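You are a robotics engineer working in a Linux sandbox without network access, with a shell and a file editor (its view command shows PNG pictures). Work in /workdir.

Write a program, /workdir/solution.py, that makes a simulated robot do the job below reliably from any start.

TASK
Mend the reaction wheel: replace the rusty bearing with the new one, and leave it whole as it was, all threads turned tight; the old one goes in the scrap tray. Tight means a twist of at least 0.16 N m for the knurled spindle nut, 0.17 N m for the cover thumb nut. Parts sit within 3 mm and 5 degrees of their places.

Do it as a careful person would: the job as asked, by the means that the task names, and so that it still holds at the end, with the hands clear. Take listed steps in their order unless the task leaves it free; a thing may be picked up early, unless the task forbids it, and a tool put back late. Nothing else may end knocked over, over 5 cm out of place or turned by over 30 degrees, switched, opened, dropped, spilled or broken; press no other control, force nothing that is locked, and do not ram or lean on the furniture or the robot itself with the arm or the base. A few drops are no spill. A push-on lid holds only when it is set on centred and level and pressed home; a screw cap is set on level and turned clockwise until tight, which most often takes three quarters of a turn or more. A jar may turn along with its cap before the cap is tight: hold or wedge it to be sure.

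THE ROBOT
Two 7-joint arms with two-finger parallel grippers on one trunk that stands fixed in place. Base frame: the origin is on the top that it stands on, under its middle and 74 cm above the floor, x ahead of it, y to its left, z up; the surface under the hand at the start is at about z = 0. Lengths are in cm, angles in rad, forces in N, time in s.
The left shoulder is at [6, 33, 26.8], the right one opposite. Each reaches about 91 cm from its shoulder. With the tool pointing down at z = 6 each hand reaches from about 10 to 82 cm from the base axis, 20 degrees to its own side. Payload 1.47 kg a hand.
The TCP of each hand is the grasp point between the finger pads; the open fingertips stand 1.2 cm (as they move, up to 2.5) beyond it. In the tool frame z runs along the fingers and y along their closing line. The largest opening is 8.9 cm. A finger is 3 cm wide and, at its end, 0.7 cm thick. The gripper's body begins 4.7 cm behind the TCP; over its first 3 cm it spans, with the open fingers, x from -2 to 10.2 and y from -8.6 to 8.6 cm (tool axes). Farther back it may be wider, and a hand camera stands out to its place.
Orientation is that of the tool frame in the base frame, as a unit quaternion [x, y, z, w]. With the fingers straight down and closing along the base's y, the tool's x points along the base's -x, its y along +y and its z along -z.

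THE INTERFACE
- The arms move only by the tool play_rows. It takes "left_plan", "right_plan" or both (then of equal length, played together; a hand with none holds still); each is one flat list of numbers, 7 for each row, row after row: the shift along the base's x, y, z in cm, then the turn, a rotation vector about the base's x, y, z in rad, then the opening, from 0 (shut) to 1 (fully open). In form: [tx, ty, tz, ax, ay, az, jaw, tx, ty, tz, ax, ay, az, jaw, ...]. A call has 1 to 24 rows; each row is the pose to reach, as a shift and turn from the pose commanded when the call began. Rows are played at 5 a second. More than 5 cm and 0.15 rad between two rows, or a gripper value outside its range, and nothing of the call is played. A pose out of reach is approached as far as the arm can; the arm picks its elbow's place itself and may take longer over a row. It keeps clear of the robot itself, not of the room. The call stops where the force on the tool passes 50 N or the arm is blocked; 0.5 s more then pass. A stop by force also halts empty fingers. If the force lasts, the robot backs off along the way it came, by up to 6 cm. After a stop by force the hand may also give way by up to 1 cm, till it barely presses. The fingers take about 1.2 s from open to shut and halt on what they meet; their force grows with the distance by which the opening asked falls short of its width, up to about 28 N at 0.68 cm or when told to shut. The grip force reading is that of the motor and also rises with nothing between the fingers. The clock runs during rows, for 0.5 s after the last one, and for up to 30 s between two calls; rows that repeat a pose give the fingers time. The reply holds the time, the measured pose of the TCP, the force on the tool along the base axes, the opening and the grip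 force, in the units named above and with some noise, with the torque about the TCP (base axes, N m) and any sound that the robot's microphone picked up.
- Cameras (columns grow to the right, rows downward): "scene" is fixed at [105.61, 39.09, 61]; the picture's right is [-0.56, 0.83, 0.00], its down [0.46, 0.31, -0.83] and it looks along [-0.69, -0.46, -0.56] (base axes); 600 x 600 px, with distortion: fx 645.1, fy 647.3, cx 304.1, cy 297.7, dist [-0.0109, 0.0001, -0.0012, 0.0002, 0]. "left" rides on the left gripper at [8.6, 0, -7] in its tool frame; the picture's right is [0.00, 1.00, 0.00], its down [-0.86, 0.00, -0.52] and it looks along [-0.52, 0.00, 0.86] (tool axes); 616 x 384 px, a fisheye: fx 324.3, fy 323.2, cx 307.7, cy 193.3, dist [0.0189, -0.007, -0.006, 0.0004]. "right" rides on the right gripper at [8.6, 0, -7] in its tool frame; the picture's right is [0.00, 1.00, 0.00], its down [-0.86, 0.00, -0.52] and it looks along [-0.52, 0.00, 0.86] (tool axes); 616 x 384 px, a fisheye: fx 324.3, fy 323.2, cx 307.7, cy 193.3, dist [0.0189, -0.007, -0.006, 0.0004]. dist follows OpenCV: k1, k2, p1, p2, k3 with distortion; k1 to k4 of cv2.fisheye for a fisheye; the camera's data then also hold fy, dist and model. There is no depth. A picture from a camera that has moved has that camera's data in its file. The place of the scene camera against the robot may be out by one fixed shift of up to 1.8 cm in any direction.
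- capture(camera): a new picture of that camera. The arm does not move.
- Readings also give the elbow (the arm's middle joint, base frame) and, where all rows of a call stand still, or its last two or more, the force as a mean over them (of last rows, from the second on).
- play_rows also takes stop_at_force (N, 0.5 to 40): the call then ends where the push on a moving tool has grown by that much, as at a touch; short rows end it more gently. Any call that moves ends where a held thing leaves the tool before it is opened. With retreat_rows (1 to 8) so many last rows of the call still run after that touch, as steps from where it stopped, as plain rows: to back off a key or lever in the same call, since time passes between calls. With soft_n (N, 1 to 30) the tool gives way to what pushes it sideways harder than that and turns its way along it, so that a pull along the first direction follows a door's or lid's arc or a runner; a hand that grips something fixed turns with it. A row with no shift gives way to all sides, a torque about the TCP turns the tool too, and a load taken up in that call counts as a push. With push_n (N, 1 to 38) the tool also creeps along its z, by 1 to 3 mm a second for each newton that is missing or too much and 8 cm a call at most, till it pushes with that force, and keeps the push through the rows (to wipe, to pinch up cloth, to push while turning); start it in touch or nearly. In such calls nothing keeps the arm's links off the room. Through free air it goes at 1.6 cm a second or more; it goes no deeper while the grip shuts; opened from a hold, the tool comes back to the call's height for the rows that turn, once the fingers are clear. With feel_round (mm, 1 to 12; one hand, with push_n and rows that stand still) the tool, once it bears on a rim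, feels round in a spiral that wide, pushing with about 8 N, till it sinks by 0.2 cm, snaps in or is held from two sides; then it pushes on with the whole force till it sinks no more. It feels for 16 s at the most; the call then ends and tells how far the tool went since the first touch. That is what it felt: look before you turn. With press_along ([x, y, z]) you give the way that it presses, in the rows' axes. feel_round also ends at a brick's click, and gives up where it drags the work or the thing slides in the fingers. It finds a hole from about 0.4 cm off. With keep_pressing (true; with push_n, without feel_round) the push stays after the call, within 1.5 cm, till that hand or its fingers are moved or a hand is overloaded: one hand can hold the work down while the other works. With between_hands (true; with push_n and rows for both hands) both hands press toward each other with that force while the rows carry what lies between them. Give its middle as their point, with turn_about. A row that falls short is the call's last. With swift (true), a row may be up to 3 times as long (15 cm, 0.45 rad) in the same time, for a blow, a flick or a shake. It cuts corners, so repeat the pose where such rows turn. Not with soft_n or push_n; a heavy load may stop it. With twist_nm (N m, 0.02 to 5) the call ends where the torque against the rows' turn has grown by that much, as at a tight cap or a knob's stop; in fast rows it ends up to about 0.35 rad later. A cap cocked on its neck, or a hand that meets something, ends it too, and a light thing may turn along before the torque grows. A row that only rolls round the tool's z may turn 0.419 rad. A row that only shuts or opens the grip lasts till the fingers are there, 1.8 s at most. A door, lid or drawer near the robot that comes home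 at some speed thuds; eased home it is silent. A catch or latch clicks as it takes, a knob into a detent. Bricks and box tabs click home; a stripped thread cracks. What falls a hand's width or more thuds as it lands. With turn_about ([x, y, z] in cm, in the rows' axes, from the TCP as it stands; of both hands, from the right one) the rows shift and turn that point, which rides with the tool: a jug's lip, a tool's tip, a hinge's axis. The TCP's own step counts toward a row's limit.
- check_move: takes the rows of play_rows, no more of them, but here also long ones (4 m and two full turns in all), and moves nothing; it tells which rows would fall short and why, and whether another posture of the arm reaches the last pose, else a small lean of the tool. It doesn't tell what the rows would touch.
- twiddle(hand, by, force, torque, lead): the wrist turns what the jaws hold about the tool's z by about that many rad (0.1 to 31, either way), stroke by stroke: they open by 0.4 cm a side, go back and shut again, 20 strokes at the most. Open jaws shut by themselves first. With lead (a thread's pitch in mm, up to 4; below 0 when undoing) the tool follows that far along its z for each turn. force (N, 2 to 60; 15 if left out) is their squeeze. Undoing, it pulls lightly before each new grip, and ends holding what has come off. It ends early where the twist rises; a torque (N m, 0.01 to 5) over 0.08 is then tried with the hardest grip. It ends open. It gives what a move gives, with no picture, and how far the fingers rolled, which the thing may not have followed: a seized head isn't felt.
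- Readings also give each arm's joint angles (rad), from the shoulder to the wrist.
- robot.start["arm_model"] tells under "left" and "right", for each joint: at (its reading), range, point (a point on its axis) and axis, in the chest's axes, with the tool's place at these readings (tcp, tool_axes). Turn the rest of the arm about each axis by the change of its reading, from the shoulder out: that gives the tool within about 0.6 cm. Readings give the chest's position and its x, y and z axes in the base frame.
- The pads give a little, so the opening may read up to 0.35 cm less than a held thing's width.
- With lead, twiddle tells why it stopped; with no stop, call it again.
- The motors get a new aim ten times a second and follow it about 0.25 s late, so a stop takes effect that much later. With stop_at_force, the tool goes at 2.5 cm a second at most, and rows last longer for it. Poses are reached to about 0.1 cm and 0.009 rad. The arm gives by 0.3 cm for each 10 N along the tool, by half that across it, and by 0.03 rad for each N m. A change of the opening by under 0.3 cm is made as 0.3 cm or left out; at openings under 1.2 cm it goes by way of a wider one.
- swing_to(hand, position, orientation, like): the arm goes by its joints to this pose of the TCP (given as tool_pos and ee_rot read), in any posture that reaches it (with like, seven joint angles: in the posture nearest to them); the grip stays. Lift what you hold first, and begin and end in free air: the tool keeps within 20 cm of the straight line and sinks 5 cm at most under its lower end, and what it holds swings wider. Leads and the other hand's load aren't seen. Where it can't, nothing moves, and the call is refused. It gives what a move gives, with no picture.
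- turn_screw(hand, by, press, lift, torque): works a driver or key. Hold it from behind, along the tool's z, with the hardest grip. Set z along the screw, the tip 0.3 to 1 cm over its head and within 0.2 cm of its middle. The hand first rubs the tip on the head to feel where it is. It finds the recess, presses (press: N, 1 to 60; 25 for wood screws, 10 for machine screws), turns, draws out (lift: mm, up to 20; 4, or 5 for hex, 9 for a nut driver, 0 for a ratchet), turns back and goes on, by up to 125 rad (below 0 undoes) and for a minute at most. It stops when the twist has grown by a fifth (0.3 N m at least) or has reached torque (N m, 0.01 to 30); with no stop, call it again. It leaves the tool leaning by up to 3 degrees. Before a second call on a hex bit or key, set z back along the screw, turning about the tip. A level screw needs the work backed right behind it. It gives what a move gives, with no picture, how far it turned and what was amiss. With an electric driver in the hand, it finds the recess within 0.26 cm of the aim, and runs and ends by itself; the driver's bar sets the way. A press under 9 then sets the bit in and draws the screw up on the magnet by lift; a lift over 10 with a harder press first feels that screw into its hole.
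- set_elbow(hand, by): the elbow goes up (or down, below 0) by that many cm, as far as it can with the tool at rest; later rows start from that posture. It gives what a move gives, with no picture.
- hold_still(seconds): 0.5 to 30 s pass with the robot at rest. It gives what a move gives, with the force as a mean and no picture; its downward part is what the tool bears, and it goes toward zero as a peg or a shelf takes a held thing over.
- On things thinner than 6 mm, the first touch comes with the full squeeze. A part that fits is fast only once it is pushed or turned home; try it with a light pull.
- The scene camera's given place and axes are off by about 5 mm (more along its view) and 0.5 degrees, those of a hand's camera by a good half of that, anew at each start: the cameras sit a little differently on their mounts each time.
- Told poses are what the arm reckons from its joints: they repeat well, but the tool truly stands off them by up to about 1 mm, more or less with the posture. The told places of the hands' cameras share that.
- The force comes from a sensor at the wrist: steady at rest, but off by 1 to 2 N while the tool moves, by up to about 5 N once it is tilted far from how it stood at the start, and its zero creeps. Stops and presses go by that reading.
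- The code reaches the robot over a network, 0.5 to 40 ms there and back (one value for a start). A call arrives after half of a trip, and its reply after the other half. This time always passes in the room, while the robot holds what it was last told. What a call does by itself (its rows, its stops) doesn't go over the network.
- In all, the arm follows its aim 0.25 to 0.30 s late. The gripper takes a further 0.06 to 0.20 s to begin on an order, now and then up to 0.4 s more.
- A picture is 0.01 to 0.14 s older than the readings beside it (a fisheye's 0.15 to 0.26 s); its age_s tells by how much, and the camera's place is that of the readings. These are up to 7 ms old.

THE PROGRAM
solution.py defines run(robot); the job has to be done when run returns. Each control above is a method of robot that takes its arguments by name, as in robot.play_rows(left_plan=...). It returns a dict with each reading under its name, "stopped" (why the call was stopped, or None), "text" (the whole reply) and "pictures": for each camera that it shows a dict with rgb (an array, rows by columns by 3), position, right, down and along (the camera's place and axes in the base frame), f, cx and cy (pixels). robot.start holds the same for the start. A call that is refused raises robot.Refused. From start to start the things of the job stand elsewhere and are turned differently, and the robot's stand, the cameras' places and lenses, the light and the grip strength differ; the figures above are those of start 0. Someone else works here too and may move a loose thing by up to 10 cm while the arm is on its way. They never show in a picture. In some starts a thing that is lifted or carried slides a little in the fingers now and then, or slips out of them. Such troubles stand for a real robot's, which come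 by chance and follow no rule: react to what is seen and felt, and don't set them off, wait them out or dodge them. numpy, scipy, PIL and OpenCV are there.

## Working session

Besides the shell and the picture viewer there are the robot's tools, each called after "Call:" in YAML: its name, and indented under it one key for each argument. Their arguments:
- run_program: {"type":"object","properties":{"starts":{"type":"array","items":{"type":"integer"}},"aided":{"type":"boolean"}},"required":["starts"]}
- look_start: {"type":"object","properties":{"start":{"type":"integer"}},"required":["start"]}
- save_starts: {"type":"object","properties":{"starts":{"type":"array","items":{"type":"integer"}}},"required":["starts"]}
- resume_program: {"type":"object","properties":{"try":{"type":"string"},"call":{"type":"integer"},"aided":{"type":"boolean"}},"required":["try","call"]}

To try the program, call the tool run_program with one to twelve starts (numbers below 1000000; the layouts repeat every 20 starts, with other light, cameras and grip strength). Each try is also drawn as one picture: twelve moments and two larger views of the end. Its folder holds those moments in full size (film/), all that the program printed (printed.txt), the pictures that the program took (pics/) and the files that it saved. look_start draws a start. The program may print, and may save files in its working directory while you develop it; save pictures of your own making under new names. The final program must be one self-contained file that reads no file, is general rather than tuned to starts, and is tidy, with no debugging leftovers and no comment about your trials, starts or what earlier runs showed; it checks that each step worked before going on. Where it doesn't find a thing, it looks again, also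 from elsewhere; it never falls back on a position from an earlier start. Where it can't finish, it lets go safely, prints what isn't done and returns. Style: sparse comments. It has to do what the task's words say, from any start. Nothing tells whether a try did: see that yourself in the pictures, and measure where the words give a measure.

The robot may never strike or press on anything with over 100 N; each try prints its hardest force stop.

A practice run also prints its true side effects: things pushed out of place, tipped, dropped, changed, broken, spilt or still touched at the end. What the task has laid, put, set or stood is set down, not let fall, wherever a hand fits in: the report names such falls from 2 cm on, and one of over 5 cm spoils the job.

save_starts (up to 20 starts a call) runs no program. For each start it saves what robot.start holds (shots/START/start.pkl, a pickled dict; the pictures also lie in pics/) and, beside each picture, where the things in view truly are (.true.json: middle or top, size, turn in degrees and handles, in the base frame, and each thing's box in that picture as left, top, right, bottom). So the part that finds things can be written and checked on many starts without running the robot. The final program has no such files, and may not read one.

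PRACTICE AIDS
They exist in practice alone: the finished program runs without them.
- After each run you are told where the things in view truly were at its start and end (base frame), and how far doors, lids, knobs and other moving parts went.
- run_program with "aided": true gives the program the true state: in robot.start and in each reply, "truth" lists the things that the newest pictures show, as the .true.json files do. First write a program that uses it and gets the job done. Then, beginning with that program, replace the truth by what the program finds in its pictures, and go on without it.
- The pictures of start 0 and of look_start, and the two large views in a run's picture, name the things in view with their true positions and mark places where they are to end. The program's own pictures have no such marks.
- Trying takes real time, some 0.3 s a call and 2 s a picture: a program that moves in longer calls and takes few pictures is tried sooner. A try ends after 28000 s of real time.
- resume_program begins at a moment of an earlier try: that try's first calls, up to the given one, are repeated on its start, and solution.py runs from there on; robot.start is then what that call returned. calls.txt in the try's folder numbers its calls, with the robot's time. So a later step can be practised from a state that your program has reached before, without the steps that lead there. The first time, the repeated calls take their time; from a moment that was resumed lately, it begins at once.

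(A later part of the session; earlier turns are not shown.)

Call:
run_program:
  starts: [300,301,302,303,304,305,306,307,308,312,313,317]
  aided: true

```text
start 300: the program ran to its end; ended at 4516 s after 3562 calls; force stops 0; side effects: none; picture: runs/039_start300/film.png
truly, at the start (base frame, cm): new bearing middle [66.8, 2.5, 0.7], turned -43.0 degrees; domed wheel cover middle [55.5, 3.7, 6.9], turned -180.0 degrees; cover thumb nut middle [62.3, 3.7, 6.6], turned -180.0 degrees; cover thumb nut middle [48.7, 3.7, 6.6], turned -180.0 degrees; scrap top [29.2, -13.7, 0.4], turned -144.0 degrees; leaflet middle [65.1, -21.0, 13.3], turned -167.0 degrees; scrap tray middle [29.2, -13.7, 1.3], turned -144.0 degrees
truly, at the end (base frame, cm): new bearing middle [44.2, -15.1, 1.6], turned -18.0 degrees; brass flywheel middle [55.5, 3.7, 4.7], turned -180.0 degrees; domed wheel cover middle [32.0, 8.3, 1.7], turned 137.0 degrees; knurled spindle nut middle [62.4, 20.8, 1.4], turned -8.0 degrees; cover thumb nut middle [46.6, 18.3, 1.0], turned 26.0 degrees; cover thumb nut middle [54.6, 18.6, 1.2], turned 74.0 degrees; scrap top [29.2, -13.7, 0.4], turned -144.0 degrees; wiring chart middle [55.5, -53.6, 13.3], turned 0.0 degrees
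the thumb nut cannot be taken upright
the thumb nut cannot be taken upright
the thumb nut cannot be taken upright
the thumb nut cannot be taken upright
the thumb nut cannot be taken upright
the thumb nut cannot be taken upright
the thumb nut cannot be taken upright
the thumb nut cannot be taken upright
the thumb nut cannot be taken upright
the thumb nut cannot be taken upright
the thumb nut cannot be taken upright
the thumb nut cannot be taken upright
XX FAILED thumb nut 2453
XX ok thumb nut 93
XX ok thumb nut 63
XX ok new bearing 38
the new bearing was not found
the new bearing was not found
the new bearing was not found
XX FAILED new bearing 291
the spindle nut was not found
the spindle nut was not found
the spindle nut was not found
XX FAILED spindle nut 398

start 301: the program ran to its end; ended at 4134 s after 3202 calls; force stops 0; side effects: none; picture: runs/039_start301/film.png
truly, at the start (base frame, cm): new bearing middle [54.2, 34.7, 0.7], turned 31.0 degrees; domed wheel cover middle [29.6, 20.6, 6.9], turned -135.0 degrees; cover thumb nut middle [34.4, 25.5, 6.6], turned -135.0 degrees; cover thumb nut middle [24.7, 15.8, 6.6], turned -135.0 degrees; scrap top [14.6, -3.8, 0.4], turned -162.0 degrees; leaflet middle [52.5, 10.0, 13.3], turned -127.0 degrees; wiring chart middle [70.1, -19.9, 13.3], turned 45.0 degrees; scrap tray middle [14.6, -3.8, 1.3], turned -162.0 degrees
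truly, at the end (base frame, cm): new bearing middle [32.2, 44.1, 0.7], turned -155.0 degrees; brass flywheel middle [29.6, 20.6, 4.7], turned -135.0 degrees; domed wheel cover middle [30.1, -16.0, 1.7], turned 119.0 degrees; knurled spindle nut middle [44.6, 38.6, 0.8], turned -33.0 degrees; cover thumb nut middle [36.1, 36.5, 1.2], turned -83.0 degrees; cover thumb nut middle [42.6, 30.6, 1.0], turned -9.0 degrees; scrap top [14.4, -3.8, 0.4], turned -161.0 degrees
XX ok thumb nut 78
XX ok thumb nut 41
XX ok thumb nut 37
the thumb nut cannot be taken upright
the thumb nut cannot be taken upright
the thumb nut cannot be taken upright
the thumb nut cannot be taken upright
the thumb nut cannot be taken upright
the thumb nut cannot be taken upright
the thumb nut cannot be taken upright
the thumb nut cannot be taken upright
the thumb nut slipped out of the fingers
the thumb nut cannot be taken upright
the thumb nut cannot be taken upright
the thumb nut cannot be taken upright
XX FAILED thumb nut 2397
XX ok new bearing 64
XX ok new bearing 62
XX ok spindle nut 39
XX ok spindle nut 98
XX ok spindle nut 128

start 302: the program ran to its end; ended at 1371 s after 1018 calls; force stops 0; side effects: none; picture: runs/039_start302/film.png
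truly, at the start (base frame, cm): new bearing middle [25.8, 5.3, 0.7], turned 6.0 degrees; domed wheel cover middle [44.5, -3.7, 6.9], turned 0.0 degrees; cover thumb nut middle [37.7, -3.7, 6.6], turned 0.0 degrees; cover thumb nut middle [51.3, -3.7, 6.6], turned 0.0 degrees; scrap top [76.0, -8.7, 0.4], turned 1.0 degrees; leaflet middle [56.4, 26.5, 13.3], turned -4.0 degrees
truly, at the end (base frame, cm): new bearing middle [44.4, -18.6, 0.7], turned 17.0 degrees; brass flywheel middle [44.5, -3.7, 4.7], turned 0.0 degrees; domed wheel cover middle [21.4, -10.2, 1.7], turned 55.0 degrees; cover thumb nut middle [41.5, 16.4, 1.0], turned -125.0 degrees; cover thumb nut middle [37.9, 16.1, 1.0], turned -21.0 degrees; scrap top [76.0, -8.7, 0.4], turned 1.0 degrees; wiring chart middle [44.5, 53.6, 13.3], turned 180.0 degrees
XX ok thumb nut 62
no way to get the hand there
no way to get the hand there
no way to get the hand there
no way to get the hand there
no way to get the hand there
no way to get the hand there
no way to get the hand there
no way to get the hand there
no way to get the hand there
no way to get the hand there
no way to get the hand there
no way to get the hand there
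XX FAILED thumb nut 41
no way to get the hand there
no way to get the hand there
no way to get the hand there
no way to get the hand there
no way to get the hand there
no way to get the hand there
no way to get the hand there
no way to get the hand there
no way to get the hand there
no way to get the hand there
no way to get the hand there
no way to get the hand there
XX FAILED thumb nut 41
XX ok new bearing 64
XX ok new bearing 41
XX ok spindle nut 40
the fingers missed the spindle nut
the fingers missed the spindle nut
the spindle nut was not found
the fingers missed the spindle nut
the fingers missed the spindle nut
the spindle nut was not found
XX FAILED spindle nut 505

start 303: the program ran to its end; ended at 3496 s after 2723 calls; force stops 0; side effects: none; picture: runs/039_start303/film.png
truly, at the start (base frame, cm): new bearing middle [21.1, 26.2, 0.7], turned -132.0 degrees; domed wheel cover middle [21.3, 10.5, 6.9], turned -90.0 degrees; cover thumb nut middle [21.3, 17.3, 6.6], turned -90.0 degrees; cover thumb nut middle [21.3, 3.7, 6.6], turned -90.0 degrees; scrap top [18.8, -22.1, 0.4], turned -84.0 degrees; leaflet middle [51.4, 1.7, 13.3], turned -92.0 degrees; wiring chart middle [78.6, 10.5, 13.3], turned 90.0 degrees
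truly, at the end (base frame, cm): new bearing middle [34.4, 11.4, 0.7], turned 135.0 degrees; brass flywheel middle [21.3, 10.5, 4.7], turned -90.0 degrees; domed wheel cover middle [32.9, 29.1, 1.7], turned -114.0 degrees; knurled spindle nut middle [34.0, 2.8, 1.4], turned -38.0 degrees; cover thumb nut middle [29.4, -6.6, 1.0], turned -77.0 degrees; cover thumb nut middle [21.4, -8.4, 1.2], turned -32.0 degrees; scrap top [17.9, -22.1, 0.4], turned -81.0 degrees
XX ok thumb nut 91
the fingers met something at the thumb nut
the thumb nut was not found
the thumb nut lay so that the hand could not take it
the thumb nut cannot be taken upright
the thumb nut cannot be taken upright
the thumb nut cannot be taken upright
the thumb nut cannot be taken upright
the thumb nut cannot be taken upright
the thumb nut cannot be taken upright
XX FAILED thumb nut 1466
XX ok thumb nut 65
XX ok thumb nut 121
XX ok new bearing 41
XX ok new bearing 38
the fingers missed the spindle nut
XX ok spindle nut 78
the spindle nut was not found
the fingers missed the spindle nut
the spindle nut was not found
the spindle nut slipped out of the fingers
the spindle nut was not found
XX FAILED spindle nut 561

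start 304: the program ran to its end; ended at 2822 s after 2444 calls; force stops 0; side effects: none; picture: runs/039_start304/film.png
truly, at the start (base frame, cm): new bearing middle [35.6, 26.0, 0.7], turned -25.0 degrees; domed wheel cover middle [29.6, 13.6, 6.9], turned -135.0 degrees; cover thumb nut middle [34.4, 18.4, 6.6], turned -135.0 degrees; cover thumb nut middle [24.7, 8.8, 6.6], turned -135.0 degrees; scrap top [17.0, -7.5, 0.4], turned -158.0 degrees; leaflet middle [51.5, 1.9, 13.3], turned -137.0 degrees
truly, at the end (base frame, cm): 
the thumb nut cannot be taken upright
the thumb nut cannot be taken upright
the thumb nut cannot be taken upright
the thumb nut cannot be taken upright
XX ok thumb nut 851
the thumb nut lay so that the hand could not take it
XX ok thumb nut 380
XX ok thumb nut 88
XX ok thumb nut 39
XX ok thumb nut 92
XX ok new bearing 40
XX ok new bearing 40
XX ok spindle nut 122
the spindle nut was not found
the spindle nut was not found
the fingers missed the spindle nut
XX ok spindle nut 484
XX ok spindle nut 39

start 305: the program ran to its end; ended at 4724 s after 3795 calls; force stops 0; side effects: none; picture: runs/039_start305/film.png
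truly, at the start (base frame, cm): new bearing middle [36.8, 18.9, 0.7], turned -25.0 degrees; domed wheel cover middle [26.3, 15.5, 6.9], turned -90.0 degrees; cover thumb nut middle [26.3, 22.3, 6.6], turned -90.0 degrees; cover thumb nut middle [26.3, 8.7, 6.6], turned -90.0 degrees; scrap top [23.4, -18.5, 0.4], turned -62.0 degrees; leaflet middle [54.5, 20.7, 13.3], turned -94.0 degrees; scrap tray middle [23.4, -18.5, 1.3], turned -62.0 degrees
truly, at the end (base frame, cm): new bearing middle [21.1, -1.7, 0.7], turned 111.0 degrees; brass flywheel middle [26.3, 15.5, 4.7], turned -90.0 degrees; domed wheel cover middle [20.8, 52.4, 1.7], turned 52.0 degrees; knurled spindle nut middle [11.0, 26.6, 1.4], turned 127.0 degrees; cover thumb nut middle [34.3, 31.4, 1.0], turned -106.0 degrees; cover thumb nut middle [6.7, -20.8, 1.2], turned 41.0 degrees; scrap top [23.4, -18.5, 0.4], turned -62.0 degrees
XX ok thumb nut 65
XX ok thumb nut 60
the thumb nut cannot be taken upright
the thumb nut cannot be taken upright
the thumb nut cannot be taken upright
the thumb nut cannot be taken upright
the thumb nut cannot be taken upright
the thumb nut cannot be taken upright
the thumb nut cannot be taken upright
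the thumb nut cannot be taken upright
the thumb nut cannot be taken upright
the thumb nut cannot be taken upright
the thumb nut cannot be taken upright
the thumb nut cannot be taken upright
XX FAILED thumb nut 2448
XX ok thumb nut 45
XX ok thumb nut 96
XX ok new bearing 38
the new bearing was not found
the new bearing was not found
the new bearing was not found
XX FAILED new bearing 310
XX ok spindle nut 41
XX ok spindle nut 41
the fingers met something at the spindle nut
the spindle nut lay so that the hand could not take it
no way to get the hand there
no way to get the hand there
no way to get the hand there
no way to get the hand there
no way to get the hand there
no way to get the hand there
no way to get the hand there
no way to get the hand there
no way to get the hand there
no way to get the hand there
XX FAILED spindle nut 375

start 306: the program ran to its end; ended at 1016 s after 718 calls; force stops 0; side effects: none; picture: runs/039_start306/film.png
truly, at the start (base frame, cm): new bearing middle [47.2, 33.7, 0.7], turned 105.0 degrees; domed wheel cover middle [33.1, 17.1, 6.9], turned -135.0 degrees; cover thumb nut middle [37.9, 21.9, 6.6], turned -135.0 degrees; cover thumb nut middle [28.3, 12.3, 6.6], turned -135.0 degrees; scrap top [20.6, -3.9, 0.4], turned -75.0 degrees; leaflet middle [45.9, -7.7, 13.3], turned -133.0 degrees; scrap tray middle [20.6, -3.9, 1.3], turned -75.0 degrees
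truly, at the end (base frame, cm): new bearing middle [28.7, -9.9, 0.7], turned -33.0 degrees; brass flywheel middle [33.1, 17.1, 4.7], turned -135.0 degrees; domed wheel cover middle [32.6, 42.1, 1.7], turned -162.0 degrees; knurled spindle nut middle [30.4, -8.0, 1.5], turned 27.0 degrees; cover thumb nut middle [24.3, -14.6, 1.1], turned 149.0 degrees; cover thumb nut middle [48.5, 24.6, 1.0], turned 61.0 degrees; scrap top [20.5, -4.0, 0.4], turned -76.0 degrees
XX ok thumb nut 62
XX ok thumb nut 92
no way to get the hand there
no way to get the hand there
no way to get the hand there
no way to get the hand there
no way to get the hand there
no way to get the hand there
no way to get the hand there
no way to get the hand there
no way to get the hand there
no way to get the hand there
no way to get the hand there
no way to get the hand there
XX FAILED thumb nut 39
XX ok thumb nut 61
XX ok thumb nut 66
no way to get the hand there
no way to get the hand there
no way to get the hand there
no way to get the hand there
no way to get the hand there
no way to get the hand there
no way to get the hand there
no way to get the hand there
no way to get the hand there
no way to get the hand there
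no way to get the hand there
no way to get the hand there
XX FAILED new bearing 41
XX ok spindle nut 85
no way to get the hand there
no way to get the hand there
no way to get the hand there
no way to get the hand there
no way to get the hand there
no way to get the hand there
no way to get the hand there
no way to get the hand there
no way to get the hand there
no way to get the hand there
no way to get the hand there
no way to get the hand there
XX FAILED spindle nut 41

start 307: the program ran to its end; ended at 4265 s after 3315 calls; force stops 0; side effects: none; picture: runs/039_start307/film.png
truly, at the start (base frame, cm): new bearing middle [20.0, -13.2, 0.7], turned -2.0 degrees; domed wheel cover middle [8.7, -10.5, 6.9], turned 90.0 degrees; cover thumb nut middle [8.7, -17.3, 6.6], turned 90.0 degrees; cover thumb nut middle [8.7, -3.7, 6.6], turned 90.0 degrees; scrap top [11.4, 12.7, 0.4], turned -145.0 degrees
truly, at the end (base frame, cm): new bearing middle [11.9, -28.6, 0.7], turned 115.0 degrees; brass flywheel middle [8.7, -10.5, 4.7], turned 90.0 degrees; domed wheel cover middle [31.1, -23.4, 1.7], turned 21.0 degrees; knurled spindle nut middle [29.2, -10.4, 0.8], turned 144.0 degrees; cover thumb nut middle [21.2, 3.1, 1.0], turned -112.0 degrees; cover thumb nut middle [22.7, -5.2, 1.2], turned -31.0 degrees; scrap top [11.3, 13.1, 0.4], turned -146.0 degrees
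XX ok thumb nut 61
the fingers missed the thumb nut
the thumb nut lay so that the hand could not take it
XX ok thumb nut 164
the thumb nut cannot be taken upright
the thumb nut cannot be taken upright
the thumb nut cannot be taken upright
the thumb nut cannot be taken upright
the thumb nut cannot be taken upright
the thumb nut cannot be taken upright
the thumb nut cannot be taken upright
the thumb nut cannot be taken upright
the thumb nut cannot be taken upright
the thumb nut cannot be taken upright
the thumb nut cannot be taken upright
the thumb nut cannot be taken upright
XX FAILED thumb nut 2426
XX ok thumb nut 38
XX ok thumb nut 125
no way to get the hand there
no way to get the hand there
no way to get the hand there
no way to get the hand there
no way to get the hand there
no way to get the hand there
no way to get the hand there
no way to get the hand there
no way to get the hand there
no way to get the hand there
no way to get the hand there
no way to get the hand there
XX FAILED new bearing 49
XX ok spindle nut 63
XX ok spindle nut 39
XX ok spindle nut 43

start 308: the program ran to its end; ended at 6181 s after 4794 calls; force stops 0; side effects: none; picture: runs/039_start308/film.png
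truly, at the start (base frame, cm): new bearing middle [72.3, 11.2, 0.7], turned -71.0 degrees; domed wheel cover middle [55.5, 3.7, 6.9], turned -180.0 degrees; cover thumb nut middle [62.3, 3.7, 6.6], turned -180.0 degrees; cover thumb nut middle [48.7, 3.7, 6.6], turned -180.0 degrees; scrap top [33.2, 4.7, 0.4], turned 161.0 degrees; leaflet middle [65.6, -19.1, 13.3], turned -164.0 degrees; scrap tray middle [33.2, 4.7, 1.3], turned 161.0 degrees; wiring chart middle [55.5, -53.6, 13.3], turned 0.0 degrees
truly, at the end (base frame, cm): new bearing middle [46.1, 18.3, 0.7], turned -50.0 degrees; brass flywheel middle [55.5, 3.7, 4.7], turned -180.0 degrees; domed wheel cover middle [29.0, -13.7, 1.7], turned 117.0 degrees; knurled spindle nut middle [63.3, 20.6, 1.4], turned -102.0 degrees; cover thumb nut middle [44.7, -1.2, 1.2], turned -132.0 degrees; cover thumb nut middle [54.5, 18.6, 1.2], turned -107.0 degrees; scrap top [32.4, 5.1, 0.4], turned 165.0 degrees; wiring chart middle [55.5, -53.6, 13.3], turned 0.0 degrees
the thumb nut cannot be taken upright
the thumb nut cannot be taken upright
the thumb nut cannot be taken upright
the thumb nut cannot be taken upright
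the thumb nut cannot be taken upright
the thumb nut cannot be taken upright
the thumb nut cannot be taken upright
the thumb nut cannot be taken upright
the thumb nut cannot be taken upright
the thumb nut cannot be taken upright
the thumb nut cannot be taken upright
the thumb nut cannot be taken upright
XX FAILED thumb nut 2453
XX ok thumb nut 42
no way to get the hand there
no way to get the hand there
no way to get the hand there
no way to get the hand there
no way to get the hand there
no way to get the hand there
no way to get the hand there
no way to get the hand there
no way to get the hand there
no way to get the hand there
no way to get the hand there
no way to get the hand there
XX FAILED thumb nut 41
XX ok new bearing 64
XX ok new bearing 40
XX ok spindle nut 39
the spindle nut was not found
the spindle nut cannot be taken upright
the spindle nut cannot be taken upright
the spindle nut cannot be taken upright
the spindle nut cannot be taken upright
the spindle nut cannot be taken upright
the spindle nut cannot be taken upright
the spindle nut cannot be taken upright
the spindle nut cannot be taken upright
XX FAILED spindle nut 1866

start 312: the program ran to its end; ended at 1902 s after 1473 calls; force stops 0; side effects: rw nut1 on the floor; picture: runs/039_start312/film.png
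truly, at the start (base frame, cm): new bearing middle [61.8, 9.1, 0.7], turned 6.0 degrees; domed wheel cover middle [45.5, 3.7, 6.9], turned -180.0 degrees; cover thumb nut middle [52.3, 3.7, 6.6], turned -180.0 degrees; cover thumb nut middle [38.7, 3.7, 6.6], turned -180.0 degrees; scrap top [18.4, -8.5, 0.4], turned -159.0 degrees; leaflet middle [55.3, -16.4, 13.3], turned 178.0 degrees; scrap tray middle [18.4, -8.5, 1.3], turned -159.0 degrees
truly, at the end (base frame, cm): new bearing middle [44.5, 18.7, 0.7], turned -8.0 degrees; brass flywheel middle [45.5, 3.7, 4.7], turned -180.0 degrees; domed wheel cover middle [64.1, 25.1, 1.7], turned 172.0 degrees; knurled spindle nut middle [44.5, -6.3, 1.5], turned 172.0 degrees; cover thumb nut middle [40.9, -4.3, 1.0], turned -178.0 degrees; cover thumb nut middle [-46.5, 68.0, -73.0], turned -136.0 degrees; scrap top [18.5, -9.0, 0.4], turned -162.0 degrees; wiring chart middle [45.5, -53.6, 13.3], turned 0.0 degrees
the thumb nut lay so that the hand could not take it
the thumb nut lay so that the hand could not take it
the thumb nut lay so that the hand could not take it
the thumb nut lay so that the hand could not take it
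the thumb nut lay so that the hand could not take it
the thumb nut lay so that the hand could not take it
the thumb nut lay so that the hand could not take it
the thumb nut lay so that the hand could not take it
the thumb nut lay so that the hand could not take it
no way to get the hand there
no way to get the hand there
no way to get the hand there
XX FAILED thumb nut 402
the thumb nut was not found
the thumb nut was not found
the thumb nut was not found
XX FAILED thumb nut 282
the fingers missed the new bearing
XX ok new bearing 79
XX ok new bearing 39
the spindle nut was not found
the fingers missed the spindle nut
the spindle nut was not found
the spindle nut was not found
XX FAILED spindle nut 455

start 313: the program ran to its end; ended at 4672 s after 3909 calls; force stops 0; side effects: none; picture: runs/039_start313/film.png
truly, at the start (base frame, cm): new bearing middle [29.6, 21.5, 0.7], turned -69.0 degrees; domed wheel cover middle [22.5, 13.6, 6.9], turned -135.0 degrees; cover thumb nut middle [27.3, 18.4, 6.6], turned -135.0 degrees; cover thumb nut middle [17.7, 8.8, 6.6], turned -135.0 degrees; scrap top [9.7, -17.4, 0.4], turned -150.0 degrees; leaflet middle [44.7, -3.1, 13.3], turned -146.0 degrees; wiring chart middle [63.0, -27.0, 13.3], turned 45.0 degrees
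truly, at the end (base frame, cm): new bearing middle [20.9, -6.3, 1.6], turned -95.0 degrees; brass flywheel middle [22.5, 13.6, 4.7], turned -135.0 degrees; domed wheel cover middle [34.0, 36.5, 1.7], turned 7.0 degrees; knurled spindle nut middle [29.0, -10.9, 1.7], turned 92.0 degrees; cover thumb nut middle [39.4, 13.5, 1.0], turned -154.0 degrees; cover thumb nut middle [37.5, 20.9, 1.2], turned -111.0 degrees; scrap top [9.7, -17.4, 0.4], turned -150.0 degrees
the thumb nut cannot be taken upright
the thumb nut cannot be taken upright
the thumb nut cannot be taken upright
the thumb nut cannot be taken upright
the thumb nut cannot be taken upright
the thumb nut cannot be taken upright
the thumb nut cannot be taken upright
the thumb nut cannot be taken upright
the thumb nut cannot be taken upright
the thumb nut cannot be taken upright
the thumb nut cannot be taken upright
the thumb nut cannot be taken upright
XX FAILED thumb nut 2600
XX ok thumb nut 60
XX ok thumb nut 127
the fingers met something at the new bearing
XX ok new bearing 38
the new bearing was not found
the fingers missed the new bearing
the new bearing was not found
no way to get the hand there
no way to get the hand there
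no way to get the hand there
XX FAILED new bearing 402
the spindle nut was not found
the fingers missed the spindle nut
the spindle nut was not found
the spindle nut was not found
XX FAILED spindle nut 394

start 317: the program ran to its end; ended at 3964 s after 3243 calls; force stops 0; side effects: none; picture: runs/039_start317/film.png
truly, at the start (base frame, cm): new bearing middle [38.5, 14.3, 0.7], turned -36.0 degrees; domed wheel cover middle [29.6, 20.6, 6.9], turned -135.0 degrees; cover thumb nut middle [34.4, 25.5, 6.6], turned -135.0 degrees; cover thumb nut middle [24.7, 15.8, 6.6], turned -135.0 degrees; scrap top [13.7, 8.2, 0.4], turned -180.0 degrees; leaflet middle [51.2, 4.6, 13.3], turned -133.0 degrees; scrap tray middle [13.7, 8.2, 1.3], turned -180.0 degrees
truly, at the end (base frame, cm): new bearing middle [13.0, 27.1, 0.7], turned -5.0 degrees; brass flywheel middle [29.6, 20.6, 4.7], turned -135.0 degrees; domed wheel cover middle [31.1, 45.7, 1.7], turned -154.0 degrees; knurled spindle nut middle [6.0, -1.8, 0.8], turned -176.0 degrees; cover thumb nut middle [57.4, 27.0, 1.2], turned 65.0 degrees; cover thumb nut middle [50.1, 64.8, 1.2], turned 73.0 degrees; scrap top [13.7, 8.2, 0.4], turned -180.0 degrees
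the thumb nut cannot be taken upright
the thumb nut cannot be taken upright
the thumb nut cannot be taken upright
the thumb nut cannot be taken upright
the thumb nut cannot be taken upright
the thumb nut cannot be taken upright
the thumb nut cannot be taken upright
the thumb nut cannot be taken upright
the thumb nut cannot be taken upright
the thumb nut cannot be taken upright
the thumb nut cannot be taken upright
the thumb nut cannot be taken upright
XX FAILED thumb nut 2463
XX ok thumb nut 92
no way to get the hand there
no way to get the hand there
no way to get the hand there
no way to get the hand there
no way to get the hand there
no way to get the hand there
no way to get the hand there
no way to get the hand there
no way to get the hand there
no way to get the hand there
no way to get the hand there
no way to get the hand there
XX FAILED thumb nut 39
XX ok new bearing 65
the left arm met something
no way to get the hand there
no way to get the hand there
no way to get the hand there
no way to get the hand there
no way to get the hand there
no way to get the hand there
no way to get the hand there
no way to get the hand there
no way to get the hand there
no way to get the hand there
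no way to get the hand there
XX FAILED new bearing 204
XX ok spindle nut 41
no way to get the hand there
no way to get the hand there
no way to get the hand there
no way to get the hand there
no way to get the hand there
no way to get the hand there
no way to get the hand there
no way to get the hand there
no way to get the hand there
no way to get the hand there
no way to get the hand there
no way to get the hand there
XX FAILED spindle nut 115
```

```bash
cd /workdir; ls; wc -l src/*; cat build.py; cat lg.sh; ls runs | tail -20
```

```text
__pycache__
build.py
cand_035.py
dev.py
devwrap.py
drops.py
e1.py
e10.py
e11.py
e12.py
e13.py
e14.py
e15.py
e16.py
e17.py
e2.py
e3.py
e4.py
e5.py
e6.py
e7.py
e8.py
e9.py
ed.py
geo.py
good_029.py
good_035.py
lg.sh
mont.py
off.py
pics
probe.py
runs
sh.py
shots
solution.py
src
src_bak1
src_bak2
src_bak3
start0
survey2.py
survey_test.py
t1.py
t10.py
t11.py
t12.py
t13.py
t14.py
t15.py
t16.py
t17.py
t18.py
t19.py
t2.py
t20.py
t21.py
t22.py
t23.py
t24.py
t25.py
t26.py
t27.py
t3.py
t4.py
t5.py
t6.py
t7.py
t8.py
t9.py
tab.py
v
vd.py
x_bar.py
x_drop.py
x_flip.py
x_lean.py
x_loop.py
x_meet.py
x_par.py
x_reach.py
x_res.py
x_tw.py
    77 src/a_head.py
   174 src/b_sight.py
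   201 src/c_survey.py
   321 src/d_parts.py
   344 src/e_arm.py
   142 src/f_room.py
   881 src/g_job.py
  2140 total
import sys,glob
mode=sys.argv[1] if len(sys.argv)>1 else 'dev'
parts=[open(f).read().strip('\n') for f in sorted(glob.glob('/workdir/src/[a-z]_*.py'))]
text='\n\n\n'.join(parts)+'\n'
if mode!='final':
    text+='\n\n'+open('/workdir/devwrap.py').read()
    for extra in sys.argv[2:]: text+='\n\n'+open(extra).read()
open('/workdir/solution.py','w').write(text)
compile(text,'solution.py','exec'); print(mode,len(text.splitlines()),'lines')
#!/bin/bash
# lg.sh run from to : compact log lines
awk -v a=$2 -v b=$3 '/^[0-9]/{n=$1} n>=a&&n<=b' runs/$1/log.txt | sed -E 's/ STOP stopped in row ([0-9]+) \([a-z]+ hand\): the / STOP\1 /; s/ +/ /g; s/<[a-z_<]*//' | cut -c1-${4:-150}
037_start305
037_start306
037_start307
037_start308
037_start312
037_start313
037_start317
038_start300
039_start300
039_start301
039_start302
039_start303
039_start304
039_start305
039_start306
039_start307
039_start308
039_start312
039_start313
039_start317
```

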